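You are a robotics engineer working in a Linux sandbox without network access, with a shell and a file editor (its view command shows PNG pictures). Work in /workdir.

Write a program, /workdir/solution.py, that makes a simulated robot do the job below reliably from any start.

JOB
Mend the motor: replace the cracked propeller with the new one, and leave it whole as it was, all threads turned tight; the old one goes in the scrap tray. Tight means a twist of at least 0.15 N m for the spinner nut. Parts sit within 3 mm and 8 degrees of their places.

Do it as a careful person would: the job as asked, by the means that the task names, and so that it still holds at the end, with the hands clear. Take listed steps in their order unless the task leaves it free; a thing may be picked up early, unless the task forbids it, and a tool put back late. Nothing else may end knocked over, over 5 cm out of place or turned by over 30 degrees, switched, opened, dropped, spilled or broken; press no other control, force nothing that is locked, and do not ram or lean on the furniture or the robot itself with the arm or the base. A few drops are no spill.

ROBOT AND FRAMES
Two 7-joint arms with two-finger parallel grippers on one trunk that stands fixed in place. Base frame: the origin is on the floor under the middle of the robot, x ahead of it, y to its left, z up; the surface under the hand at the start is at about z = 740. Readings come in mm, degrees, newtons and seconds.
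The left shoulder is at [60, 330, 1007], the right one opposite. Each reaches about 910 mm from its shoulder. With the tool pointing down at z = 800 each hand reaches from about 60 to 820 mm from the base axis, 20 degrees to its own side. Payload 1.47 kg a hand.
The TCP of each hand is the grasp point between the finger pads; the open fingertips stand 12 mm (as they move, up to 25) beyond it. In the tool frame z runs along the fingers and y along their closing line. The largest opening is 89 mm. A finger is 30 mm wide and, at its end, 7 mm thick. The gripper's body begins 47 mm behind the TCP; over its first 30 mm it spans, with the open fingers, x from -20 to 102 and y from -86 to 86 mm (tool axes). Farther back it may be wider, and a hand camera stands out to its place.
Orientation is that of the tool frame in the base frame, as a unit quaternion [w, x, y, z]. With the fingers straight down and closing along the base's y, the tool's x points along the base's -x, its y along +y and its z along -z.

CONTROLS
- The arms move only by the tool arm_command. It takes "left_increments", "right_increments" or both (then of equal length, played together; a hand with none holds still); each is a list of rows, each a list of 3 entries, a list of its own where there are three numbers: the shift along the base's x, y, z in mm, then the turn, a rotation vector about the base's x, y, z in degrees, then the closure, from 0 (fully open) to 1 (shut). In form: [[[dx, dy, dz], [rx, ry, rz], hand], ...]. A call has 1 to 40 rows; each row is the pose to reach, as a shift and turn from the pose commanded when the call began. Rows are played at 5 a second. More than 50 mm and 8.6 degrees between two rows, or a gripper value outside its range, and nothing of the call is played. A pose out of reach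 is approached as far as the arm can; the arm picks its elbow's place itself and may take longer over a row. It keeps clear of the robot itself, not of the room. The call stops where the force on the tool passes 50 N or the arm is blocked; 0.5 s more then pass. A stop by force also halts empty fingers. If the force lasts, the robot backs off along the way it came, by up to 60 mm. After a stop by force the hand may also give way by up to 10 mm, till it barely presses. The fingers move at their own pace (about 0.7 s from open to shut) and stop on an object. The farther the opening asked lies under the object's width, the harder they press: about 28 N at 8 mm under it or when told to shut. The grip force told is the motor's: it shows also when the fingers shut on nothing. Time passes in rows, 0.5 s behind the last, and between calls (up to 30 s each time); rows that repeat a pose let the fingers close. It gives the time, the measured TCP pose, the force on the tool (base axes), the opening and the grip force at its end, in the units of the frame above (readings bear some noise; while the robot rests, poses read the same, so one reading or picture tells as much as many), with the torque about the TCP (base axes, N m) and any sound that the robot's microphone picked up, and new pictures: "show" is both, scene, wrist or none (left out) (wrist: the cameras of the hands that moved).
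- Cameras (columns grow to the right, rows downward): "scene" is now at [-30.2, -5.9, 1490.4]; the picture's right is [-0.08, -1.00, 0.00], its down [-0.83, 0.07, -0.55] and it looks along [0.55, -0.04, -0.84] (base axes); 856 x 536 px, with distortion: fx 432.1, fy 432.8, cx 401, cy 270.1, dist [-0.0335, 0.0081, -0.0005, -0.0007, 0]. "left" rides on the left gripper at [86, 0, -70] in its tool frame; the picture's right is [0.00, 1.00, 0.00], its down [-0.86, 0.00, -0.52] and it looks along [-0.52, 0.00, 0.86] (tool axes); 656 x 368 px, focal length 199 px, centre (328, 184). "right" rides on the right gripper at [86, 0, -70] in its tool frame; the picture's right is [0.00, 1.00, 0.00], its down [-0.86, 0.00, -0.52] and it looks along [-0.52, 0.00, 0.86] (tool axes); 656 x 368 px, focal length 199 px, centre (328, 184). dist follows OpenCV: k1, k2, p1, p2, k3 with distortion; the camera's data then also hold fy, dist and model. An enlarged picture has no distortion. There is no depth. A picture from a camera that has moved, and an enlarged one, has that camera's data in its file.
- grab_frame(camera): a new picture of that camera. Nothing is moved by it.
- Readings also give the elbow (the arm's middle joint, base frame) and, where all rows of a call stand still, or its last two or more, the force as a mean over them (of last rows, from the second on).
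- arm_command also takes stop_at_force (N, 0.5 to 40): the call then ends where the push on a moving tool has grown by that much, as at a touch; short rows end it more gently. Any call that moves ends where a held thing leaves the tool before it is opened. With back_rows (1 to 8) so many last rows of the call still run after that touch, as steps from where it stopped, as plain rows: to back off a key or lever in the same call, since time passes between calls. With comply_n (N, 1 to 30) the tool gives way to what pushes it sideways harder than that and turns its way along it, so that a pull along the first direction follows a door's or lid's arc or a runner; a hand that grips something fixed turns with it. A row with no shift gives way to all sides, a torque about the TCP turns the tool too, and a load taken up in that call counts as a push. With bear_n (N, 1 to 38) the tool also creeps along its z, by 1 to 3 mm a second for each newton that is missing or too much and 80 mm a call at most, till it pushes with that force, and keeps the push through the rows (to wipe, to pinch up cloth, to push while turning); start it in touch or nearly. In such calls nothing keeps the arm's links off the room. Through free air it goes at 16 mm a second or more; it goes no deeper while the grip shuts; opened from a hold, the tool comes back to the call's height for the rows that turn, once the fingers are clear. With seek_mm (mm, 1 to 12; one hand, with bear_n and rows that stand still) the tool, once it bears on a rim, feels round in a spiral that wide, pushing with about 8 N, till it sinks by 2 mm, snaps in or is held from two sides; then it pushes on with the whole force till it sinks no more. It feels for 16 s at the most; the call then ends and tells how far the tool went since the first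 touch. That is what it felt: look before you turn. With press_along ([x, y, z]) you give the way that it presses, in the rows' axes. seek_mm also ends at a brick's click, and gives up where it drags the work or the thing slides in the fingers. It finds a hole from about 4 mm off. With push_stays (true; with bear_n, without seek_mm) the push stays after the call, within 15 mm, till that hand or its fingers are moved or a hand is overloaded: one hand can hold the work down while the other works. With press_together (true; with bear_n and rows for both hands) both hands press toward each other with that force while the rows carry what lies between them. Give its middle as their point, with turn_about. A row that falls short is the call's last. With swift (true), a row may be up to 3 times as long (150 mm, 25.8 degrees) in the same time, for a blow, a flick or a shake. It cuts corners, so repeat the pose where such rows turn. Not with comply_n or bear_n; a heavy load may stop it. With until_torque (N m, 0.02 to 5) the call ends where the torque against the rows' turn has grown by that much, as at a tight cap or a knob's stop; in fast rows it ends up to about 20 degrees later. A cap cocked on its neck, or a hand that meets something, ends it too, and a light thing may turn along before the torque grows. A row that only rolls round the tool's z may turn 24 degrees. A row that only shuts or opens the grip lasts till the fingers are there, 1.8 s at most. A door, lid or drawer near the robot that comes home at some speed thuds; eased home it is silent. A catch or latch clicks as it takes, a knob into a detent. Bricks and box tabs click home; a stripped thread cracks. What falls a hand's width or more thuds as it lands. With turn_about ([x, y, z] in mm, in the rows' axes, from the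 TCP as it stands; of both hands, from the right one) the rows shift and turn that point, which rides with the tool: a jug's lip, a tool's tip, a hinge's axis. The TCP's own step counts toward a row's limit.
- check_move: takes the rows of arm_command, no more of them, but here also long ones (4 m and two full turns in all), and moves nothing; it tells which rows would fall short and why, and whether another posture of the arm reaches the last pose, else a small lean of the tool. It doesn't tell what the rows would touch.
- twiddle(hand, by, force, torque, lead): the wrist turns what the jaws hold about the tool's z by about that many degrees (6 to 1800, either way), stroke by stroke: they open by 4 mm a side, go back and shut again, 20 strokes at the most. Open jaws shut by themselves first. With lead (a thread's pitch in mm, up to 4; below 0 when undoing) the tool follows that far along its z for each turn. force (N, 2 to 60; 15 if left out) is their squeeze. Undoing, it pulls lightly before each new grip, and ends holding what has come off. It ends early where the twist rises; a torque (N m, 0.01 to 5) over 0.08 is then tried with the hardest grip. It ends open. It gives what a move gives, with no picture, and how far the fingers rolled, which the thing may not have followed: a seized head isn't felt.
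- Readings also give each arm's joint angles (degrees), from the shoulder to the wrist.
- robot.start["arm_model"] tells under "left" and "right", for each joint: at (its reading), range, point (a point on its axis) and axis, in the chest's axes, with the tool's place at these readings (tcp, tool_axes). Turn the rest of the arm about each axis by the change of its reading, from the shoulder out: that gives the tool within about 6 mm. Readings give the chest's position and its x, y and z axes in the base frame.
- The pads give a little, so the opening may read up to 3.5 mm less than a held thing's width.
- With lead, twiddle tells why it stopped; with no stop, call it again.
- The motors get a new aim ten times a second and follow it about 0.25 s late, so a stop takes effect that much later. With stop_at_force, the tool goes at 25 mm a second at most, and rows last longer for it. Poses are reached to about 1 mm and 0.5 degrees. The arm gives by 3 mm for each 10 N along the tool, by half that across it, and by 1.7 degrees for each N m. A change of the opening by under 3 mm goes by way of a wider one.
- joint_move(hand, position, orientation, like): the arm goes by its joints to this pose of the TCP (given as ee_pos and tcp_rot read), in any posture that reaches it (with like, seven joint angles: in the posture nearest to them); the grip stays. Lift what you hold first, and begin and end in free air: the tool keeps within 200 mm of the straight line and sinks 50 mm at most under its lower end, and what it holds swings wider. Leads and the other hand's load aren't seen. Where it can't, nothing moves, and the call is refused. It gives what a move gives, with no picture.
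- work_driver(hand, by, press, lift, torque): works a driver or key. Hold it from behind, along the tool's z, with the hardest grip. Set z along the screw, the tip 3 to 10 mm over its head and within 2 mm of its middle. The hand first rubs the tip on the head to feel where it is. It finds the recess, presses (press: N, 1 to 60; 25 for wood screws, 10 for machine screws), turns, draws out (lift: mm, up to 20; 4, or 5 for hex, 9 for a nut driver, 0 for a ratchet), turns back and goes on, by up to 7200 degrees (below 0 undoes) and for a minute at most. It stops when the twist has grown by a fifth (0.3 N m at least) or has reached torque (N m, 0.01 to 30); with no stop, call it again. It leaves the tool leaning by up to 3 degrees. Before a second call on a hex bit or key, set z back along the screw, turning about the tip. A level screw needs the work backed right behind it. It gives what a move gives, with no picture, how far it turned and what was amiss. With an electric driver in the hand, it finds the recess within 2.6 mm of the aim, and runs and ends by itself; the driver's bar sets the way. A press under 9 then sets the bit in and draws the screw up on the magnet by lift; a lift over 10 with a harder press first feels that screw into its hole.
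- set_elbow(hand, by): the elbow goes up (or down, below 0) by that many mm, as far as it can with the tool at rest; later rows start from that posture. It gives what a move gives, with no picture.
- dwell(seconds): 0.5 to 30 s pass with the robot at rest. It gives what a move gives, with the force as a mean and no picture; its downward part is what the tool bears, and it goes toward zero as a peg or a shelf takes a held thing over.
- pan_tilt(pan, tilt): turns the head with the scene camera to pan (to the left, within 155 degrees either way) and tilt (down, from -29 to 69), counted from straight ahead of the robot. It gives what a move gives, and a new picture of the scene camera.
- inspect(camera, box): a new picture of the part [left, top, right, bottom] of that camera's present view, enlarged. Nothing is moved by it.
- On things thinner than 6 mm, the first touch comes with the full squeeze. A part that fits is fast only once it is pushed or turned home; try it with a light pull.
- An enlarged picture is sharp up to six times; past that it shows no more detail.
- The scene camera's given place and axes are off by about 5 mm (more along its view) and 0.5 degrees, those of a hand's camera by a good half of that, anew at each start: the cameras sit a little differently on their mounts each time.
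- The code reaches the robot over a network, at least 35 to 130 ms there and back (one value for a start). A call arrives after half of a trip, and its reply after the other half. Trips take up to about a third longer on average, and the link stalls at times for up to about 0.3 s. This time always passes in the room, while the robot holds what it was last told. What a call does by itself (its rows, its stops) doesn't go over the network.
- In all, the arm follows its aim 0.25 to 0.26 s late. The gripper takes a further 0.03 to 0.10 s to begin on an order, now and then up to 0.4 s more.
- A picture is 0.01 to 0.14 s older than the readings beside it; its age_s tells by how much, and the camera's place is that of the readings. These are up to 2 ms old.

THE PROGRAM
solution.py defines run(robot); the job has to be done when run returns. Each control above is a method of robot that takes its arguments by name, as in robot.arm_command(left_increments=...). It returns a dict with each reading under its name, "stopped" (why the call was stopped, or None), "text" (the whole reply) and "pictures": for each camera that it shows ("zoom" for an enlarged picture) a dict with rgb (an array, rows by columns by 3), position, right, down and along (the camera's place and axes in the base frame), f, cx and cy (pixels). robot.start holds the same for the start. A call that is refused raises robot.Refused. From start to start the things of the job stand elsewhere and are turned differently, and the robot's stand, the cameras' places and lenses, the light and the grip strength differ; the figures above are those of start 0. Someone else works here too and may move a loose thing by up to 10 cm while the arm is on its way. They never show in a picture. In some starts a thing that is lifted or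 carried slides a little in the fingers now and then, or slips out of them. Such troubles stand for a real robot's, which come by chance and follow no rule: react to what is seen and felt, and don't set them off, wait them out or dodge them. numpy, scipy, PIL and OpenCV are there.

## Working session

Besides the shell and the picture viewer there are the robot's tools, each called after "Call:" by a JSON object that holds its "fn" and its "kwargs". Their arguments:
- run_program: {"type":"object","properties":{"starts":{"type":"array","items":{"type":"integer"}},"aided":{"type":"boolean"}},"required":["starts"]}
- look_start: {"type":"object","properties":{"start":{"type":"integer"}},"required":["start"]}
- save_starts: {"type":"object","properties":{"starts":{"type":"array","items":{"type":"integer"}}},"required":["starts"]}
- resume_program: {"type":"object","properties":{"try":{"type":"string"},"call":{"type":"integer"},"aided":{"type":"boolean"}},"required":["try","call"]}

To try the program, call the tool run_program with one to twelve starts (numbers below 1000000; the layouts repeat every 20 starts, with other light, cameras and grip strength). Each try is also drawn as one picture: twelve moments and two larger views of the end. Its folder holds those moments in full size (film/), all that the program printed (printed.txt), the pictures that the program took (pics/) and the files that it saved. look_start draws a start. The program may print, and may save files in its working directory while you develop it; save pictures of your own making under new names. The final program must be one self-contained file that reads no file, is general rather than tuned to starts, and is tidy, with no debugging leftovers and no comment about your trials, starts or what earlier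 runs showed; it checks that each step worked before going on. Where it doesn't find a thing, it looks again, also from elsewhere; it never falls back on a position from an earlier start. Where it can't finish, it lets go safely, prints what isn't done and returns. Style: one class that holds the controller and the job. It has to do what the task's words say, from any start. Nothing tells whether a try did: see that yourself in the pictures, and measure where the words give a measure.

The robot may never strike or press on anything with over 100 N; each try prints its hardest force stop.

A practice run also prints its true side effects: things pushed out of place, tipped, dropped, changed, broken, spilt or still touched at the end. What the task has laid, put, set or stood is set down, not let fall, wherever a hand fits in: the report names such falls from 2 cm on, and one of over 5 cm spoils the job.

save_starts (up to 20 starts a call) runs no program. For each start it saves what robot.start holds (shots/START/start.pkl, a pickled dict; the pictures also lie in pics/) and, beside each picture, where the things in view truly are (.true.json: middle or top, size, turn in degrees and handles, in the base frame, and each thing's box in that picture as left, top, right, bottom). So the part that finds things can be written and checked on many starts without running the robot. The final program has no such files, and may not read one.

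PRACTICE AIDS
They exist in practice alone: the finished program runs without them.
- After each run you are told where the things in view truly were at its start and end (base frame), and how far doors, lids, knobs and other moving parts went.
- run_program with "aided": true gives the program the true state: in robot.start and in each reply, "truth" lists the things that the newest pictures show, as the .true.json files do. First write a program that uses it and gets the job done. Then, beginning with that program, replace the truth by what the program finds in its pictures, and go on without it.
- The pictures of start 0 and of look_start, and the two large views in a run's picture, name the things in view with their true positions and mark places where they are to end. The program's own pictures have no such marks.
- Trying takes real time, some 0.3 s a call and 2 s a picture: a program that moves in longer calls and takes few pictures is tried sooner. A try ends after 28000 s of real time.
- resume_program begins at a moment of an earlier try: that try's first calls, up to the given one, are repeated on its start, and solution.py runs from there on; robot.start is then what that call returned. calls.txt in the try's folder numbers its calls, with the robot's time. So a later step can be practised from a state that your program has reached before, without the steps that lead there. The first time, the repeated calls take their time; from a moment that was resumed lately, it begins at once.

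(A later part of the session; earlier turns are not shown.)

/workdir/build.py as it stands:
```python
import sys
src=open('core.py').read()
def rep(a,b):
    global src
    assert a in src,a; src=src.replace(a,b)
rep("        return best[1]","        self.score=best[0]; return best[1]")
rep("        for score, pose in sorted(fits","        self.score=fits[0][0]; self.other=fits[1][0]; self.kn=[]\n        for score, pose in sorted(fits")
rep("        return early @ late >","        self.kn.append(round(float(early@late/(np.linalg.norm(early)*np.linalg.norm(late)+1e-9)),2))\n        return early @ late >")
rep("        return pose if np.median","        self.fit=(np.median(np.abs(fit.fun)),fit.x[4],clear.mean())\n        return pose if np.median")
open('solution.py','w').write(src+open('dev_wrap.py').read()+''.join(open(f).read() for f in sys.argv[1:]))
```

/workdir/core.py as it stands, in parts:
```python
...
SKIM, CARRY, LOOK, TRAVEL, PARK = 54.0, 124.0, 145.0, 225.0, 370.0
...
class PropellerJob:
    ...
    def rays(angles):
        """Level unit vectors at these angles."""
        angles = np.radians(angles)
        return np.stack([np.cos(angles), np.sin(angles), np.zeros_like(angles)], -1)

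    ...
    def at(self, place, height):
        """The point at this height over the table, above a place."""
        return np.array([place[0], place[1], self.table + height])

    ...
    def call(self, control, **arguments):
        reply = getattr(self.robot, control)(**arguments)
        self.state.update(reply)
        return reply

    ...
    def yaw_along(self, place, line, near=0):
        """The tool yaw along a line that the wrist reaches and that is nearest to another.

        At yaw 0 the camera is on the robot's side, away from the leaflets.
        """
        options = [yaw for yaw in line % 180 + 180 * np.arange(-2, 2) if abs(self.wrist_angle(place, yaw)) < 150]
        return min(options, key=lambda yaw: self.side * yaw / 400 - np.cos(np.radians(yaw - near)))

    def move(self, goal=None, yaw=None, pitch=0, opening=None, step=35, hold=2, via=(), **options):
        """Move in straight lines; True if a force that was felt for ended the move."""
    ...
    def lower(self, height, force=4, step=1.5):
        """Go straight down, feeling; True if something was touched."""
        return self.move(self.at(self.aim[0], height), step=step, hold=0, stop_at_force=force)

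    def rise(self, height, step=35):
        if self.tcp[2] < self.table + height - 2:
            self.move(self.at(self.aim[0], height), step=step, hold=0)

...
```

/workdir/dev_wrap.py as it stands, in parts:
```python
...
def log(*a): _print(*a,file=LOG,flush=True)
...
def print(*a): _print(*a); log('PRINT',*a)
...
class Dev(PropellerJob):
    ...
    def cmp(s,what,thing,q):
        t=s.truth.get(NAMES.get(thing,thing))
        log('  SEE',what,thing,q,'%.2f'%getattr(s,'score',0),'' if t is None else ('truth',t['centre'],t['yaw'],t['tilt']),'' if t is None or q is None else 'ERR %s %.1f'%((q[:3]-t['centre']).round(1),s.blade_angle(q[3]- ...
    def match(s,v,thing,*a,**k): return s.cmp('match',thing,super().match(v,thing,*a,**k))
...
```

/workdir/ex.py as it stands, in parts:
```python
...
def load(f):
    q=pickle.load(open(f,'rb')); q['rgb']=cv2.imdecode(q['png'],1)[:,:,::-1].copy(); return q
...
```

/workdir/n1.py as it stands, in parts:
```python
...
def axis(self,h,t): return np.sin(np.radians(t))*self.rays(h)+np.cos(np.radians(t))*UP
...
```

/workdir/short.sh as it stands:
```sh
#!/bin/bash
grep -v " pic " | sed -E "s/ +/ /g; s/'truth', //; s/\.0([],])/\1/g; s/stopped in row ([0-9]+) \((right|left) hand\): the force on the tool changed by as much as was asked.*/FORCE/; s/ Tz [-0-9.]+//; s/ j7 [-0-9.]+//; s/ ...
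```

View /workdir/tmp/a.png

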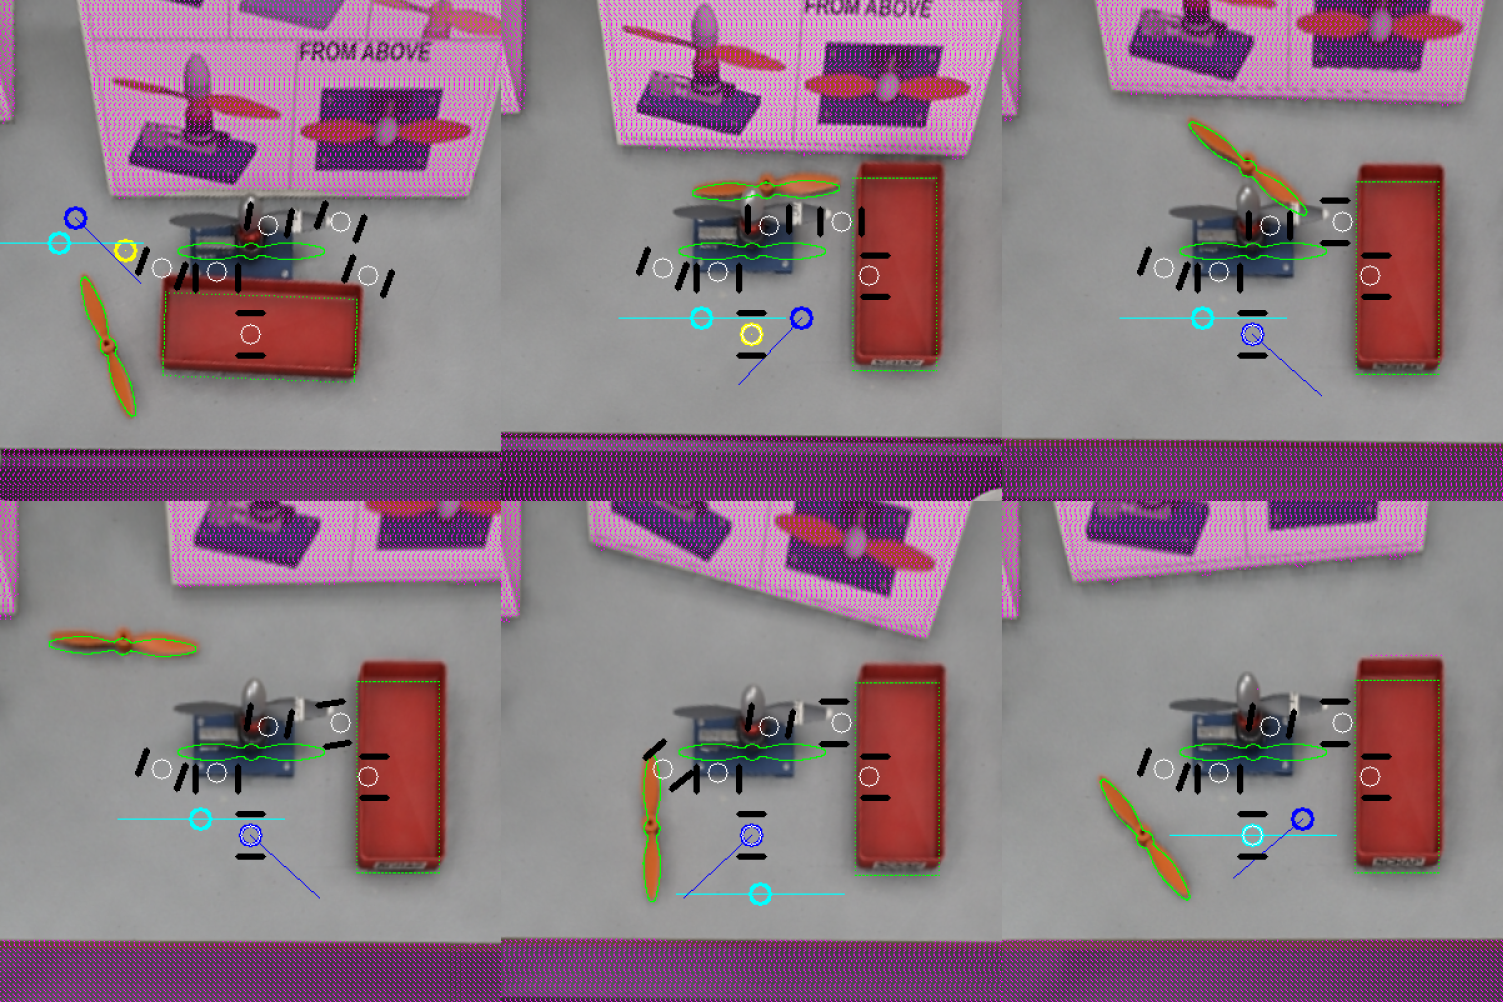

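```bash
cd /workdir; cat > place.py <<'E'

CASES=[(-27,40,0,0),(-70,-107,180,55),(-30,-150,180,55),(-30,-143,90,0),(-24,82,0,0),(-52,0,180,55),(-50,20,90,55),(31,-25,0,0),None,(-30,-92,180,55),(-100,-110,90,55),(-26,35,90,45)]
class Placer(Dev):
    done=()
    def carry(s,place,yaw):
        if s.held=='nut' and s.tag not in s.done and abs(s.opening-25.5)<2:
            s.done+=(s.tag,)
            k=(ORDER.get((round(s.axis[0]/5)*5,round(s.axis[1]/5)*5),0)+6*(len(s.done)-1))%len(CASES); c=CASES[k]
            if c is None:
                p=s.seen['new propeller']; T=p[:3]+40*s.rays(p[3])+26*s.rays(p[3]+90); line,pitch=p[3]+90,0
                if len(s.done)>1: T=s.axis+[-20,-100,0]; line=0
            else: T=s.axis+[c[0],c[1],0]; line,pitch=c[2:]
            y=s.yaw_along(T,line,line)
            s.rise(CARRY,step=8); s.move(s.at(T,CARRY),y,0,step=25); s.move(s.at(T,CARRY),y,pitch)
            s.lower(52 if pitch else 28,force=3,step=4)
            s.seen['nut'],s.held=np.append(s.tcp,0),None
            s.move(opening=34,hold=5); log('DROP case',k,c,s.tcp); s.rise(LOOK)
            raise RuntimeError('placed')
        return super().carry(place,yaw)
ORDER={(465,-20):0,(465,-70):1,(465,80):2,(515,-20):3,(515,-70):4,(415,-20):5,(465,30):6,(515,-120):7,(565,30):8,(415,-120):9,(565,-20):10,(415,80):11}
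def run(robot):
    j=Placer(robot); j.run(); j.call('grab_frame',camera='scene')
    log('END',[(n,t['centre'],t['yaw'],t['tilt']) for n,t in j.truth.items() if n in('spinner nut','new propeller','cracked propeller','scrap tray')])
E
python3 build.py place.py; python3 - <<'E'
import json,glob
for i in range(20):
    d=json.load(open(glob.glob(f'shots/{i}/pics/*scene*.true.json')[0])); d=d if isinstance(d,list) else d['things']
    print(i,[o['centre'][:2] for o in d if o['name']=='spinner nut'],end='; ')
E
```

```text
0 [[465.0, -20.0]]; 1 [[465.0, -70.0]]; 2 [[465.0, 80.0]]; 3 [[515.0, -20.0]]; 4 [[515.0, -70.0]]; 5 [[465.0, -20.0]]; 6 [[515.0, 30.0]]; 7 [[415.0, -20.0]]; 8 [[465.0, 30.0]]; 9 [[515.0, -120.0]]; 10 [[415.0, -20.0]]; 11 [[515.0, 80.0]]; 12 [[415.0, -70.0]]; 13 [[415.0, -70.0]]; 14 [[515.0, -70.0]]; 15 [[415.0, -120.0]]; 16 [[415.0, 30.0]]; 17 [[515.0, -20.0]]; 18 [[415.0, -20.0]]; 19 [[565.0, 30.0]]; 
```

```bash
cd /workdir; sed -i 's/(565,-20):10,(415,80):11/(515,30):10,(515,80):11/' place.py; python3 build.py place.py
```

```text
(no output)
```

Call:
{"fn": "run_program", "kwargs": {"starts": [240,241,242,243,244,246,247,248,249,251,255,259], "aided": true}}

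```text
start 240: the program ran to its end; ended at 811 s after 264 calls; force stops 0; side effects: none; picture: runs/025_start240/film.png
truly, at the start (base frame, mm): new propeller middle [425.0, 166.0, 746.0], turned 122.0 degrees; spinner nut middle [465.0, -20.0, 822.0], turned -90.0 degrees; cracked propeller middle [465.0, -20.0, 800.0], turned -90.0 degrees; scrap top [435.0, -195.0, 744.0], turned -90.0 degrees; gear cover middle [520.0, 335.0, 751.0], turned -90.0 degrees; servo wheel middle [435.0, 350.0, 745.0], turned -90.0 degrees; scrap tray middle [435.0, -195.0, 752.0], turned -90.0 degrees; plywood rib middle [480.0, -359.0, 763.0], turned -90.0 degrees; plywood rib middle [480.0, -385.0, 763.0], turned -90.0 degrees; leaflet middle [771.0, -78.0, 873.0], turned -102.0 degrees; end rib middle [480.0, -411.0, 763.0], turned -90.0 degrees; plywood rib middle [480.0, -437.0, 763.0], turned -90.0 degrees
truly, at the end (base frame, mm): new propeller middle [466.0, -20.0, 800.0], turned 90.0 degrees; spinner nut middle [465.0, -20.0, 822.0], turned 140.0 degrees; cracked propeller middle [434.0, -193.0, 750.0], turned -178.0 degrees; scrap top [435.0, -195.0, 744.0], turned -90.0 degrees; plywood rib middle [480.0, -541.0, 763.0], turned -90.0 degrees; end rib middle [480.0, -515.0, 763.0], turned -90.0 degrees; plywood rib middle [480.0, -489.0, 763.0], turned -90.0 degrees; plywood rib middle [480.0, -463.0, 763.0], turned -90.0 degrees; plywood rib middle [480.0, -437.0, 763.0], turned -90.0 degrees; end rib middle [480.0, -411.0, 763.0], turned -90.0 degrees; plywood rib middle [480.0, -385.0, 763.0], turned -90.0 degrees; plywood rib middle [480.0, -359.0, 763.0], turned -90.0 degrees; servo wheel middle [435.0, 350.0, 745.0], turned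 -90.0 degrees
Setback: placed
Setback: placed
The motor is mended.

start 241: the program ran to its end; ended at 1481 s after 652 calls; force stops 0; side effects: none; picture: runs/025_start241/film.png
truly, at the start (base frame, mm): new propeller middle [476.0, 55.0, 746.0], turned 24.0 degrees; spinner nut middle [465.0, -70.0, 822.0], turned -90.0 degrees; cracked propeller middle [465.0, -70.0, 800.0], turned -90.0 degrees; scrap top [435.0, -245.0, 744.0], turned -90.0 degrees; scrap tray middle [435.0, -245.0, 752.0], turned -90.0 degrees; plywood rib middle [480.0, -409.0, 763.0], turned -90.0 degrees; servo wheel middle [435.0, 300.0, 745.0], turned -90.0 degrees; plywood rib middle [480.0, -435.0, 763.0], turned -90.0 degrees; gear cover middle [520.0, 285.0, 751.0], turned -90.0 degrees; end rib middle [480.0, -461.0, 763.0], turned -90.0 degrees; plywood rib middle [480.0, -487.0, 763.0], turned -90.0 degrees; plywood rib middle [480.0, -513.0, 763.0], turned -90.0 degrees
truly, at the end (base frame, mm): new propeller middle [519.0, 94.0, 751.0], turned 20.0 degrees; spinner nut middle [366.0, -69.0, 755.0], turned 161.0 degrees; cracked propeller middle [435.0, -245.0, 750.0], turned 172.0 degrees; scrap top [435.0, -245.0, 744.0], turned -90.0 degrees; plywood rib middle [480.0, -591.0, 763.0], turned -90.0 degrees; end rib middle [480.0, -565.0, 763.0], turned -90.0 degrees; plywood rib middle [480.0, -539.0, 763.0], turned -90.0 degrees; plywood rib middle [480.0, -513.0, 763.0], turned -90.0 degrees; plywood rib middle [480.0, -487.0, 763.0], turned -90.0 degrees; end rib middle [480.0, -461.0, 763.0], turned -90.0 degrees; plywood rib middle [480.0, -435.0, 763.0], turned -90.0 degrees; plywood rib middle [480.0, -409.0, 763.0], turned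 -90.0 degrees
Setback: placed
Setback: the new propeller is not found
Setback: the new propeller is not found
Setback: the new propeller is not found
Setback: the new propeller is not found
Setback: the new propeller is not found
Setback: not found: new propeller
Setback: not found: new propeller
Setback: not found: new propeller
Not done: fitting the new propeller; screwing the nut on tight

start 242: the program ran to its end; ended at 879 s after 309 calls; force stops 1, the hardest at 67 N; side effects: none; picture: runs/025_start242/film.png
truly, at the start (base frame, mm): new propeller middle [495.0, 246.0, 746.0], turned 21.0 degrees; spinner nut middle [465.0, 80.0, 822.0], turned -90.0 degrees; cracked propeller middle [465.0, 80.0, 800.0], turned -90.0 degrees; scrap top [435.0, -95.0, 744.0], turned -90.0 degrees; scrap tray middle [435.0, -95.0, 752.0], turned -90.0 degrees; plywood rib middle [480.0, -259.0, 763.0], turned -90.0 degrees; plywood rib middle [480.0, -285.0, 763.0], turned -90.0 degrees; end rib middle [480.0, -311.0, 763.0], turned -90.0 degrees; plywood rib middle [480.0, -337.0, 763.0], turned -90.0 degrees; leaflet middle [764.0, 21.0, 873.0], turned -104.0 degrees; plywood rib middle [480.0, -363.0, 763.0], turned -90.0 degrees; servo wheel middle [435.0, 450.0, 745.0], turned -90.0 degrees; gear cover middle [520.0, 435.0, 751.0], turned -90.0 degrees; plywood rib middle [480.0, -389.0, 763.0], turned -90.0 degrees; end rib middle [480.0, -415.0, 763.0], turned -90.0 degrees
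truly, at the end (base frame, mm): new propeller middle [466.0, 80.0, 800.0], turned -93.0 degrees; spinner nut middle [465.0, 80.0, 822.0], turned -165.0 degrees; cracked propeller middle [437.0, -92.0, 750.0], turned 178.0 degrees; scrap top [436.0, -95.0, 744.0], turned -90.0 degrees; plywood rib middle [480.0, -441.0, 763.0], turned -90.0 degrees; servo wheel middle [435.0, 450.0, 745.0], turned -90.0 degrees; end rib middle [480.0, -415.0, 763.0], turned -90.0 degrees; plywood rib middle [480.0, -389.0, 763.0], turned -90.0 degrees; plywood rib middle [480.0, -363.0, 763.0], turned -90.0 degrees; gear cover middle [520.0, 435.0, 751.0], turned -90.0 degrees; plywood rib middle [480.0, -337.0, 763.0], turned -90.0 degrees
Setback: placed
Setback: placed
Setback: the arm stopped short: stopped in row 5 (left hand): the force on the tool passed its limit at 67 N (the readings are from after the stop); the commanded pose is now the measured one
The motor is mended.

start 243: the program crashed; ended at 441 s after 131 calls; force stops 0; side effects: none; picture: runs/025_start243/film.png
truly, at the start (base frame, mm): new propeller middle [636.0, 132.0, 746.0], turned -94.0 degrees; spinner nut middle [515.0, -20.0, 822.0], turned -90.0 degrees; cracked propeller middle [515.0, -20.0, 800.0], turned -90.0 degrees; scrap top [485.0, -195.0, 744.0], turned -90.0 degrees; scrap tray middle [485.0, -195.0, 752.0], turned -90.0 degrees; plywood rib middle [530.0, -359.0, 763.0], turned -90.0 degrees; servo wheel middle [485.0, 350.0, 745.0], turned -90.0 degrees
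truly, at the end (base frame, mm): new propeller middle [636.0, 132.0, 746.0], turned -94.0 degrees; spinner nut middle [486.0, -162.0, 759.0], turned 150.0 degrees; cracked propeller middle [515.0, -20.0, 800.0], turned -90.0 degrees; scrap top [485.0, -193.0, 744.0], turned -90.0 degrees; plywood rib middle [530.0, -541.0, 763.0], turned -90.0 degrees; end rib middle [530.0, -515.0, 763.0], turned -90.0 degrees; plywood rib middle [530.0, -489.0, 763.0], turned -90.0 degrees; plywood rib middle [530.0, -463.0, 763.0], turned -90.0 degrees; plywood rib middle [530.0, -437.0, 763.0], turned -90.0 degrees; end rib middle [530.0, -411.0, 763.0], turned -90.0 degrees; plywood rib middle [530.0, -385.0, 763.0], turned -90.0 degrees
Setback: placed
Traceback (most recent call last):
  File "solution.py", line 1185, in run
    j=Placer(robot); j.run(); j.call('grab_frame',camera='scene')
                     ~~~~~^^
  File "solution.py", line 1115, in run
    while steps and self.attempt(steps[0][1]):
                    ~~~~~~~~~~~~^^^^^^^^^^^^^
  File "solution.py", line 1157, in attempt
    s.tag=step.__name__; log('STEP',s.tag); ok=super().attempt(step)
                                               ~~~~~~~~~~~~~~~^^^^^^
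  File "solution.py", line 1101, in attempt
    step()
    ~~~~^^
  File "solution.py", line 1005, in remove_nut
    self.pick_from_table("nut")
    ~~~~~~~~~~~~~~~~~~~~^^^^^^^
  File "solution.py", line 821, in pick_from_table
    pose, yaw = self.sight(thing, NUT_WIDTH + 18 if nut else HUB_WIDTH + 11)
                ~~~~~~~~~~^^^^^^^^^^^^^^^^^^^^^^^^^^^^^^^^^^^^^^^^^^^^^^^^^^
  File "solution.py", line 678, in sight
    self.search_again(thing)
    ~~~~~~~~~~~~~~~~~^^^^^^^
  File "solution.py", line 667, in search_again
    self.search_table([thing])
    ~~~~~~~~~~~~~~~~~^^^^^^^^^
  File "solution.py", line 650, in search_table
    pose = self.find(view, thing, TABLE_MIDDLE, 420)
  File "solution.py", line 638, in find
    return self.find_nut(view, centre, reach)
           ~~~~~~~~~~~~~^^^^^^^^^^^^^^^^^^^^^
  File "solution.py", line 527, in find_nut
    pose = self.fit_nut(spot, view["camera"])
  File "solution.py", line 1155, in fit_nut
    def fit_nut(s,*a): q=super().fit_nut(*a); return s.cmp('fit(%s lie %.2f kn %s at %s)'%(''.join(x[0] for x in a[1:]),s.other,s.kn,a[0][:2].round()),'nut',q)
                                                                                                                                     ^^^^^^^^^^^^^^
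AttributeError: 'tuple' object has no attribute 'round'. Did you mean: 'count'?

start 244: the program ran to its end; ended at 862 s after 297 calls; force stops 0; side effects: none; picture: runs/025_start244/film.png
truly, at the start (base frame, mm): new propeller middle [538.0, 166.0, 746.0], turned 159.0 degrees; spinner nut middle [515.0, -70.0, 822.0], turned -90.0 degrees; cracked propeller middle [515.0, -70.0, 800.0], turned -90.0 degrees; scrap top [485.0, -245.0, 744.0], turned -90.0 degrees; scrap tray middle [485.0, -245.0, 752.0], turned -90.0 degrees; plywood rib middle [530.0, -409.0, 763.0], turned -90.0 degrees; plywood rib middle [530.0, -435.0, 763.0], turned -90.0 degrees; end rib middle [530.0, -461.0, 763.0], turned -90.0 degrees; plywood rib middle [530.0, -487.0, 763.0], turned -90.0 degrees; servo wheel middle [485.0, 300.0, 745.0], turned -90.0 degrees; gear cover middle [570.0, 285.0, 751.0], turned -90.0 degrees; plywood rib middle [530.0, -513.0, 763.0], turned -90.0 degrees; leaflet middle [750.0, -131.0, 873.0], turned -98.0 degrees; plywood rib middle [530.0, -539.0, 763.0], turned -90.0 degrees; end rib middle [530.0, -565.0, 763.0], turned -90.0 degrees; plywood rib middle [530.0, -591.0, 763.0], turned -90.0 degrees
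truly, at the end (base frame, mm): new propeller middle [515.0, -70.0, 800.0], turned 90.0 degrees; spinner nut middle [515.0, -70.0, 822.0], turned -43.0 degrees; cracked propeller middle [484.0, -243.0, 750.0], turned -178.0 degrees; scrap top [485.0, -245.0, 744.0], turned -90.0 degrees; plywood rib middle [530.0, -591.0, 763.0], turned -90.0 degrees; end rib middle [530.0, -565.0, 763.0], turned -90.0 degrees; plywood rib middle [530.0, -539.0, 763.0], turned -90.0 degrees; plywood rib middle [530.0, -513.0, 763.0], turned -90.0 degrees; plywood rib middle [530.0, -487.0, 763.0], turned -90.0 degrees; end rib middle [530.0, -461.0, 763.0], turned -90.0 degrees; plywood rib middle [530.0, -435.0, 763.0], turned -90.0 degrees; plywood rib middle [530.0, -409.0, 763.0], turned -90.0 degrees
Setback: placed
Setback: placed
The motor is mended.

start 246: the program ran to its end; ended at 3085 s after 1554 calls; force stops 0; side effects: none; picture: runs/025_start246/film.png
truly, at the start (base frame, mm): new propeller middle [565.0, 208.0, 746.0], turned 146.0 degrees; spinner nut middle [515.0, 30.0, 822.0], turned -90.0 degrees; cracked propeller middle [515.0, 30.0, 800.0], turned -90.0 degrees; scrap top [485.0, -145.0, 744.0], turned -90.0 degrees; scrap tray middle [485.0, -145.0, 752.0], turned -90.0 degrees; plywood rib middle [530.0, -309.0, 763.0], turned -90.0 degrees; plywood rib middle [530.0, -335.0, 763.0], turned -90.0 degrees; end rib middle [530.0, -361.0, 763.0], turned -90.0 degrees; plywood rib middle [530.0, -387.0, 763.0], turned -90.0 degrees; plywood rib middle [530.0, -413.0, 763.0], turned -90.0 degrees; plywood rib middle [530.0, -439.0, 763.0], turned -90.0 degrees; servo wheel middle [485.0, 400.0, 745.0], turned -90.0 degrees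; end rib middle [530.0, -465.0, 763.0], turned -90.0 degrees; gear cover middle [570.0, 385.0, 751.0], turned -90.0 degrees; plywood rib middle [530.0, -491.0, 763.0], turned -90.0 degrees
truly, at the end (base frame, mm): new propeller middle [515.0, 30.0, 800.0], turned 88.0 degrees; spinner nut middle [492.0, 113.0, 755.0], turned 17.0 degrees; cracked propeller middle [488.0, -145.0, 750.0], turned 178.0 degrees; scrap top [485.0, -145.0, 744.0], turned -90.0 degrees; plywood rib middle [530.0, -491.0, 763.0], turned -90.0 degrees; end rib middle [530.0, -465.0, 763.0], turned -90.0 degrees; plywood rib middle [530.0, -439.0, 763.0], turned -90.0 degrees; plywood rib middle [530.0, -413.0, 763.0], turned -90.0 degrees; servo wheel middle [485.0, 400.0, 745.0], turned -90.0 degrees; plywood rib middle [530.0, -387.0, 763.0], turned -90.0 degrees
Setback: placed
Setback: the new propeller slipped out of the fingers
Setback: the new propeller could not be picked up
Setback: placed
Setback: the nut is not found
Setback: the nut is not found
Setback: the nut is not found
Setback: the nut is not found
Setback: the nut is not found
Setback: the nut is not found
Setback: the nut is not found
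Not done: screwing the nut on tight

start 247: the program ran to its end; ended at 838 s after 275 calls; force stops 0; side effects: none; picture: runs/025_start247/film.png
truly, at the start (base frame, mm): new propeller middle [483.0, -37.0, 746.0], turned -86.0 degrees; spinner nut middle [415.0, -20.0, 822.0], turned -90.0 degrees; cracked propeller middle [415.0, -20.0, 800.0], turned -90.0 degrees; scrap top [385.0, -195.0, 744.0], turned -90.0 degrees; scrap tray middle [385.0, -195.0, 752.0], turned -90.0 degrees; plywood rib middle [430.0, -359.0, 763.0], turned -90.0 degrees; leaflet middle [623.0, -69.0, 873.0], turned -91.0 degrees; plywood rib middle [430.0, -385.0, 763.0], turned -90.0 degrees; end rib middle [430.0, -411.0, 763.0], turned -90.0 degrees; plywood rib middle [430.0, -437.0, 763.0], turned -90.0 degrees; plywood rib middle [430.0, -463.0, 763.0], turned -90.0 degrees; plywood rib middle [430.0, -489.0, 763.0], turned -90.0 degrees; end rib middle [430.0, -515.0, 763.0], turned -90.0 degrees; gear cover middle [470.0, 335.0, 751.0], turned -90.0 degrees; servo wheel middle [385.0, 350.0, 745.0], turned -90.0 degrees; plywood rib middle [430.0, -541.0, 763.0], turned -90.0 degrees
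truly, at the end (base frame, mm): new propeller middle [415.0, -19.0, 800.0], turned -91.0 degrees; spinner nut middle [415.0, -20.0, 822.0], turned -116.0 degrees; cracked propeller middle [388.0, -195.0, 750.0], turned -178.0 degrees; scrap top [385.0, -195.0, 744.0], turned -90.0 degrees; plywood rib middle [430.0, -541.0, 763.0], turned -90.0 degrees; end rib middle [430.0, -515.0, 763.0], turned -90.0 degrees; plywood rib middle [430.0, -489.0, 763.0], turned -90.0 degrees; plywood rib middle [430.0, -463.0, 763.0], turned -90.0 degrees; plywood rib middle [430.0, -437.0, 763.0], turned -90.0 degrees; end rib middle [430.0, -411.0, 763.0], turned -90.0 degrees; plywood rib middle [430.0, -385.0, 763.0], turned -90.0 degrees; plywood rib middle [430.0, -359.0, 763.0], turned -90.0 degrees; servo wheel middle [385.0, 350.0, 745.0], turned -90.0 degrees; leaflet middle [664.0, 470.0, 873.0], turned -90.0 degrees
Setback: placed
Setback: placed
The motor is mended.

start 248: the program ran to its end; ended at 830 s after 275 calls; force stops 0; side effects: none; picture: runs/025_start248/film.png
truly, at the start (base frame, mm): new propeller middle [561.0, 35.0, 746.0], turned 53.0 degrees; spinner nut middle [465.0, 30.0, 822.0], turned -90.0 degrees; cracked propeller middle [465.0, 30.0, 800.0], turned -90.0 degrees; scrap top [435.0, -145.0, 744.0], turned -90.0 degrees; scrap tray middle [435.0, -145.0, 752.0], turned -90.0 degrees; plywood rib middle [480.0, -309.0, 763.0], turned -90.0 degrees; plywood rib middle [480.0, -335.0, 763.0], turned -90.0 degrees; end rib middle [480.0, -361.0, 763.0], turned -90.0 degrees; plywood rib middle [480.0, -387.0, 763.0], turned -90.0 degrees; servo wheel middle [435.0, 400.0, 745.0], turned -90.0 degrees; gear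 cover middle [520.0, 385.0, 751.0], turned -90.0 degrees; plywood rib middle [480.0, -413.0, 763.0], turned -90.0 degrees
truly, at the end (base frame, mm): new propeller middle [465.0, 29.0, 800.0], turned 90.0 degrees; spinner nut middle [465.0, 30.0, 822.0], turned 46.0 degrees; cracked propeller middle [438.0, -145.0, 750.0], turned -178.0 degrees; scrap top [435.0, -145.0, 744.0], turned -90.0 degrees; plywood rib middle [480.0, -491.0, 763.0], turned -90.0 degrees; end rib middle [480.0, -465.0, 763.0], turned -90.0 degrees; plywood rib middle [480.0, -439.0, 763.0], turned -90.0 degrees; plywood rib middle [480.0, -413.0, 763.0], turned -90.0 degrees; servo wheel middle [435.0, 400.0, 745.0], turned -90.0 degrees; plywood rib middle [480.0, -387.0, 763.0], turned -90.0 degrees; end rib middle [480.0, -361.0, 763.0], turned -90.0 degrees; plywood rib middle [480.0, -335.0, 763.0], turned -90.0 degrees; gear cover middle [520.0, 385.0, 751.0], turned -90.0 degrees
Setback: placed
Setback: placed
The motor is mended.

start 249: the program ran to its end; ended at 2933 s after 1356 calls; force stops 0; side effects: none; picture: runs/025_start249/film.png
truly, at the start (base frame, mm): new propeller middle [418.0, -149.0, 746.0], turned 139.0 degrees; spinner nut middle [515.0, -120.0, 822.0], turned -90.0 degrees; cracked propeller middle [515.0, -120.0, 800.0], turned -90.0 degrees; scrap top [485.0, -295.0, 744.0], turned -90.0 degrees; plywood rib middle [530.0, -459.0, 763.0], turned -90.0 degrees; plywood rib middle [530.0, -485.0, 763.0], turned -90.0 degrees; end rib middle [530.0, -511.0, 763.0], turned -90.0 degrees; plywood rib middle [530.0, -537.0, 763.0], turned -90.0 degrees; plywood rib middle [530.0, -563.0, 763.0], turned -90.0 degrees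; plywood rib middle [530.0, -589.0, 763.0], turned -90.0 degrees; end rib middle [530.0, -615.0, 763.0], turned -90.0 degrees; plywood rib middle [530.0, -641.0, 763.0], turned -90.0 degrees; scrap tray middle [485.0, -295.0, 752.0], turned -90.0 degrees; gear cover middle [570.0, 235.0, 751.0], turned -90.0 degrees; servo wheel middle [485.0, 250.0, 745.0], turned -90.0 degrees; leaflet middle [802.0, -199.0, 873.0], turned -98.0 degrees
truly, at the end (base frame, mm): new propeller middle [418.0, -149.0, 746.0], turned 139.0 degrees; spinner nut middle [544.0, -151.0, 767.0], turned 106.0 degrees; cracked propeller middle [515.0, -120.0, 800.0], turned -90.0 degrees; scrap top [485.0, -295.0, 744.0], turned -90.0 degrees; plywood rib middle [530.0, -589.0, 763.0], turned -90.0 degrees; plywood rib middle [530.0, -563.0, 763.0], turned -90.0 degrees; end rib middle [530.0, -615.0, 763.0], turned -90.0 degrees; plywood rib middle [530.0, -537.0, 763.0], turned -90.0 degrees; plywood rib middle [530.0, -641.0, 763.0], turned -90.0 degrees; end rib middle [530.0, -511.0, 763.0], turned -90.0 degrees; plywood rib middle [530.0, -485.0, 763.0], turned -90.0 degrees; plywood rib middle [530.0, -459.0, 763.0], turned -90.0 degrees
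Setback: placed
Setback: the nut is not found
Setback: the nut is not found
Setback: the nut is not found
Setback: the nut is not found
Setback: the nut is not found
Setback: the nut is not found
Setback: the nut is not found
Not done: taking the nut off; scrapping the cracked propeller; fitting the new propeller; screwing the nut on tight

start 251: the program ran to its end; ended at 880 s after 321 calls; force stops 0; side effects: none; picture: runs/025_start251/film.png
truly, at the start (base frame, mm): new propeller middle [519.0, 318.0, 746.0], turned 13.0 degrees; spinner nut middle [515.0, 80.0, 822.0], turned -90.0 degrees; cracked propeller middle [515.0, 80.0, 800.0], turned -90.0 degrees; scrap top [485.0, -95.0, 744.0], turned -90.0 degrees; scrap tray middle [485.0, -95.0, 752.0], turned -90.0 degrees; plywood rib middle [530.0, -259.0, 763.0], turned -90.0 degrees; plywood rib middle [530.0, -285.0, 763.0], turned -90.0 degrees; end rib middle [530.0, -311.0, 763.0], turned -90.0 degrees; plywood rib middle [530.0, -337.0, 763.0], turned -90.0 degrees; servo wheel middle [485.0, 450.0, 745.0], turned -90.0 degrees; plywood rib middle [530.0, -363.0, 763.0], turned -90.0 degrees; gear cover middle [570.0, 435.0, 751.0], turned -90.0 degrees
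truly, at the end (base frame, mm): new propeller middle [515.0, 81.0, 800.0], turned -90.0 degrees; spinner nut middle [515.0, 80.0, 822.0], turned -139.0 degrees; cracked propeller middle [486.0, -95.0, 750.0], turned 178.0 degrees; scrap top [485.0, -95.0, 744.0], turned -90.0 degrees; servo wheel middle [485.0, 450.0, 745.0], turned -90.0 degrees; plywood rib middle [530.0, -441.0, 763.0], turned -90.0 degrees; end rib middle [530.0, -415.0, 763.0], turned -90.0 degrees; plywood rib middle [530.0, -389.0, 763.0], turned -90.0 degrees; plywood rib middle [530.0, -363.0, 763.0], turned -90.0 degrees
Setback: placed
Setback: the nut slipped out of the fingers
Setback: the nut slipped out of the fingers
Setback: the nut slipped out of the fingers
The motor is mended.

start 255: the program crashed; ended at 685 s after 257 calls; force stops 0; side effects: none; picture: runs/025_start255/film.png
truly, at the start (base frame, mm): new propeller middle [349.0, 61.0, 746.0], turned 48.0 degrees; spinner nut middle [415.0, -120.0, 822.0], turned -90.0 degrees; cracked propeller middle [415.0, -120.0, 800.0], turned -90.0 degrees; scrap top [385.0, -295.0, 744.0], turned -90.0 degrees; gear cover middle [470.0, 235.0, 751.0], turned -90.0 degrees; servo wheel middle [385.0, 250.0, 745.0], turned -90.0 degrees; leaflet middle [637.0, -186.0, 873.0], turned -95.0 degrees; scrap tray middle [385.0, -295.0, 752.0], turned -90.0 degrees; plywood rib middle [430.0, -459.0, 763.0], turned -90.0 degrees; plywood rib middle [430.0, -485.0, 763.0], turned -90.0 degrees; end rib middle [430.0, -511.0, 763.0], turned -90.0 degrees; leaflet middle [664.0, 370.0, 873.0], turned -90.0 degrees; plywood rib middle [430.0, -537.0, 763.0], turned -90.0 degrees; plywood rib middle [430.0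, -563.0, 763.0], turned -90.0 degrees
truly, at the end (base frame, mm): new propeller middle [415.0, -120.0, 800.0], turned 90.0 degrees; spinner nut middle [384.0, -263.0, 759.0], turned 72.0 degrees; cracked propeller middle [389.0, -294.0, 750.0], turned 180.0 degrees; scrap top [386.0, -295.0, 744.0], turned -90.0 degrees; plywood rib middle [430.0, -589.0, 763.0], turned -90.0 degrees; plywood rib middle [430.0, -563.0, 763.0], turned -90.0 degrees; end rib middle [430.0, -615.0, 763.0], turned -90.0 degrees; plywood rib middle [430.0, -537.0, 763.0], turned -90.0 degrees; plywood rib middle [430.0, -641.0, 763.0], turned -90.0 degrees; end rib middle [430.0, -511.0, 763.0], turned -90.0 degrees; plywood rib middle [430.0, -485.0, 763.0], turned -90.0 degrees; plywood rib middle [430.0, -459.0, 763.0], turned -90.0 degrees
Setback: placed
Setback: placed
Traceback (most recent call last):
  File "solution.py", line 1185, in run
    j=Placer(robot); j.run(); j.call('grab_frame',camera='scene')
                     ~~~~~^^
  File "solution.py", line 1115, in run
    while steps and self.attempt(steps[0][1]):
                    ~~~~~~~~~~~~^^^^^^^^^^^^^
  File "solution.py", line 1157, in attempt
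    s.tag=step.__name__; log('STEP',s.tag); ok=super().attempt(step)
                                               ~~~~~~~~~~~~~~~^^^^^^
  File "solution.py", line 1101, in attempt
    step()
    ~~~~^^
  File "solution.py", line 1068, in refit_nut
    self.pick_from_table("nut")
    ~~~~~~~~~~~~~~~~~~~~^^^^^^^
  File "solution.py", line 821, in pick_from_table
    pose, yaw = self.sight(thing, NUT_WIDTH + 18 if nut else HUB_WIDTH + 11)
                ~~~~~~~~~~^^^^^^^^^^^^^^^^^^^^^^^^^^^^^^^^^^^^^^^^^^^^^^^^^^
  File "solution.py", line 678, in sight
    self.search_again(thing)
    ~~~~~~~~~~~~~~~~~^^^^^^^
  File "solution.py", line 667, in search_again
    self.search_table([thing])
    ~~~~~~~~~~~~~~~~~^^^^^^^^^
  File "solution.py", line 650, in search_table
    pose = self.find(view, thing, TABLE_MIDDLE, 420)
  File "solution.py", line 638, in find
    return self.find_nut(view, centre, reach)
           ~~~~~~~~~~~~~^^^^^^^^^^^^^^^^^^^^^
  File "solution.py", line 527, in find_nut
    pose = self.fit_nut(spot, view["camera"])
  File "solution.py", line 1155, in fit_nut
    def fit_nut(s,*a): q=super().fit_nut(*a); return s.cmp('fit(%s lie %.2f kn %s at %s)'%(''.join(x[0] for x in a[1:]),s.other,s.kn,a[0][:2].round()),'nut',q)
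                                                                                                                                     ^^^^^^^^^^^^^^
AttributeError: 'tuple' object has no attribute 'round'. Did you mean: 'count'?

start 259: the program crashed; ended at 763 s after 292 calls; force stops 0; side effects: none; picture: runs/025_start259/film.png
truly, at the start (base frame, mm): new propeller middle [456.0, 159.0, 746.0], turned -143.0 degrees; spinner nut middle [565.0, 30.0, 822.0], turned -90.0 degrees; cracked propeller middle [565.0, 30.0, 800.0], turned -90.0 degrees; scrap top [535.0, -145.0, 744.0], turned -90.0 degrees; scrap tray middle [535.0, -145.0, 752.0], turned -90.0 degrees; plywood rib middle [580.0, -309.0, 763.0], turned -90.0 degrees; plywood rib middle [580.0, -335.0, 763.0], turned -90.0 degrees
truly, at the end (base frame, mm): new propeller middle [565.0, 31.0, 800.0], turned -90.0 degrees; spinner nut middle [509.0, -118.0, 755.0], turned -135.0 degrees; cracked propeller middle [536.0, -145.0, 750.0], turned -171.0 degrees; scrap top [535.0, -145.0, 744.0], turned -90.0 degrees; plywood rib middle [580.0, -491.0, 763.0], turned -90.0 degrees; end rib middle [580.0, -465.0, 763.0], turned -90.0 degrees; plywood rib middle [580.0, -439.0, 763.0], turned -90.0 degrees
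Setback: placed
Setback: placed
Traceback (most recent call last):
  File "solution.py", line 1185, in run
    j=Placer(robot); j.run(); j.call('grab_frame',camera='scene')
                     ~~~~~^^
  File "solution.py", line 1115, in run
    while steps and self.attempt(steps[0][1]):
                    ~~~~~~~~~~~~^^^^^^^^^^^^^
  File "solution.py", line 1157, in attempt
    s.tag=step.__name__; log('STEP',s.tag); ok=super().attempt(step)
                                               ~~~~~~~~~~~~~~~^^^^^^
  File "solution.py", line 1101, in attempt
    step()
    ~~~~^^
  File "solution.py", line 1068, in refit_nut
    self.pick_from_table("nut")
    ~~~~~~~~~~~~~~~~~~~~^^^^^^^
  File "solution.py", line 821, in pick_from_table
    pose, yaw = self.sight(thing, NUT_WIDTH + 18 if nut else HUB_WIDTH + 11)
                ~~~~~~~~~~^^^^^^^^^^^^^^^^^^^^^^^^^^^^^^^^^^^^^^^^^^^^^^^^^^
  File "solution.py", line 678, in sight
    self.search_again(thing)
    ~~~~~~~~~~~~~~~~~^^^^^^^
  File "solution.py", line 667, in search_again
    self.search_table([thing])
    ~~~~~~~~~~~~~~~~~^^^^^^^^^
  File "solution.py", line 650, in search_table
    pose = self.find(view, thing, TABLE_MIDDLE, 420)
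  File "solution.py", line 638, in find
    return self.find_nut(view, centre, reach)
           ~~~~~~~~~~~~~^^^^^^^^^^^^^^^^^^^^^
  File "solution.py", line 527, in find_nut
    pose = self.fit_nut(spot, view["camera"])
  File "solution.py", line 1155, in fit_nut
    def fit_nut(s,*a): q=super().fit_nut(*a); return s.cmp('fit(%s lie %.2f kn %s at %s)'%(''.join(x[0] for x in a[1:]),s.other,s.kn,a[0][:2].round()),'nut',q)
                                                                                                                                     ^^^^^^^^^^^^^^
AttributeError: 'tuple' object has no attribute 'round'. Did you mean: 'count'?
```

```bash
cd /workdir; sed -i 's/a\[0\]\[:2\].round()/np.round(a[0][:2])/' dev_wrap.py; L=runs/025_start241/log.txt; n=$(grep -n "STEP fit_new" $L | cut -d: -f1); tail -n +$n $L | head -60 | sed -E "s/ +/ /g; s/'truth', //; s/\.0([],])/\1/g; s/ Tz.*//" | cut -c1-150 | head -44
```

```text
STEP fit_new_propeller
#117 mv r 385.9 [ 435.8 -245.2 965. ] y-180.2 [-0. 0.1] F [0.4, 0.3, 0]
#118 mv r 388.8 [464.5 -69.4 963.5] y-89.6 [-0.1 -0.2] F [0.6, -0.5, 0.1]
#119 mv r 390.6 [465. -70. 884.1] y-89.8 [-0. -0.2] F [-0.4, -0.1, 0.2]
 pic 19 right (368, 656) 199.0
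 SEE match new propeller None 0.50 ([476, 55, 746], 24, 0) 
#121 mv r 392.5 [465.2 -70.9 966.1] y-89.8 [-0.1 -0.2] F [0.3, -0.6, -0.2]
#122 mv r 395.0 [481. 54.6 965.4] y-155.9 [ 0.1 -0.1] F [0, 0.5, -0.1]
#123 mv r 396.8 [481.1 53.6 886.4] y-155.8 [ 0.1 -0.1] F [-0.5, -0.1, -0.5]
 pic 20 right (368, 656) 199.0
 SEE match new propeller [476.58 56.25 745.7 24. ] 0.98 ([476, 55, 746], 24, 0) ERR [ 0.6 1.2 -0.3] 0.0
#125 mv r 399.3 [476.4 55. 869.2] y-155.9 [ 0.1 -0.1] F [-0.4, 0.6, 0.3]
#126 mv {'stop_at_force': 5} r 402.1 [476. 56.2 815.7] y-155.8 [ 0.1 -0.1] F [-0.4, -0.2, 0.5]
#127 mv r 403.2 [475.9 56.2 815.9] y-155.8 [ 0.1 -0.1] F [1.2, -0.1, 0.3]
 pic 21 right (368, 656) 199.0
 SEE match new propeller [485.58 68.25 745.7 24. ] 0.53 ([520, 82, 746], 23, 0) ERR [-34.4 -13.8 -0.3] 1.0
#129 mv r 405.1 [485. 69.4 816.1] y-155.8 [ 0.1 -0.1] F [0.3, 0.1, 0]
#130 mv {'stop_at_force': 5} r 408.1 [486. 67.9 769.7] y-155.8 [ 0.1 -0.1] F [0.2, -0.6, 0.2]
#131 mv r 409.2 [486.8 67.8 766.5] y-156.3 [ 0.1 -0.1] F [0.5, 1.2, 0.7]
#132 mv r 410.2 [485.7 67.9 766.7] y-156.3 [ 0.1 -0.1] F [-0.1, 0.7, -0.6]
#133 mv r 412.1 [485.3 73.1 775.4] y-156.1 [-0.6 0.5] F [-2.3, 2.3, 12.2]
#134 mv r 414.3 [485.5 72.6 775.7] y-156.2 [-0.6 0.5] F [-0.5, -0.1, 0]
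#135 mv r 415.8 [485.4 68.5 878.5] y-156.2 [-0.2 0.2] F [-0.4, 0.4, -0.5]
#136 mv r 417.2 [485. 64.4 877.3] y-156.1 [ 0.2 -0.2] F [0, -0.3, 1.2]
 pic 22 right (368, 656) 199.0
 SEE match new propeller None 0.50 ([519, 94, 751], 20, 85) 
#138 mv r 419.7 [485.1 64.1 882.5] y-156.1 [ 0.2 -0.2] F [-0.2, -0.1, -0.4]
#139 mv r 421.4 [484.7 66.4 962.5] y-156.1 [ 0.2 -0. ] F [0, -0.5, 1]
 pic 23 right (368, 656) 199.0
 SEE match new propeller None 0.50 ([519, 94, 751], 20, 85) 
#141 mv r 424.7 [484.7 66.4 963.5] y-156.1 [ 0.2 -0. ] F [0.4, -0.2, 1.4]
#142 mv r 427.1 [466. -69. 963.8] y-90.0 [ 0.2 -0. ] F [0.2, -0.4, 0.1]
#143 mv r 428.5 [466.2 -69.1 964.3] y-90.0 [ 0.2 -0. ] F [-0.1, -0.2, 0.5]
 pic 24 right (368, 656) 199.0
 SEE match new propeller None 0.50 ([519, 94, 751], 20, 85) 
#145 mv r 435.2 [464.6 -69.7 963.3] y-246.6 [-0. -0.2] F [0, 0.2, -0.2]
#146 mv r 436.5 [464.7 -69.6 963.2] y-269.9 [-0. -0.2] F [0.1, 0.4, -0.3]
#147 mv r 437.9 [464.7 -69.6 963.2] y-269.9 [-0. -0.2] F [0.2, -0.1, -0.2]
 pic 25 right (368, 656) 199.0
 SEE match new propeller [520.44 100.42 745.7 20. ] 0.52 ([519, 94, 751], 20, 85) ERR [ 1.4 6.4 -5.3] 0.0
#149 mv r 443.4 [519.9 101. 964.5] y-160.1 [-0. -0.1] F [1.1, -1.1, -0.6]
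#150 mv r 445.1 [520.5 99.6 885. ] y-160.1 [-0. -0.1] F [0.1, 0.7, -0.2]
 pic 26 right (368, 656) 199.0
 SEE match new propeller None 0.50 ([519, 94, 751], 20, 85) 
```

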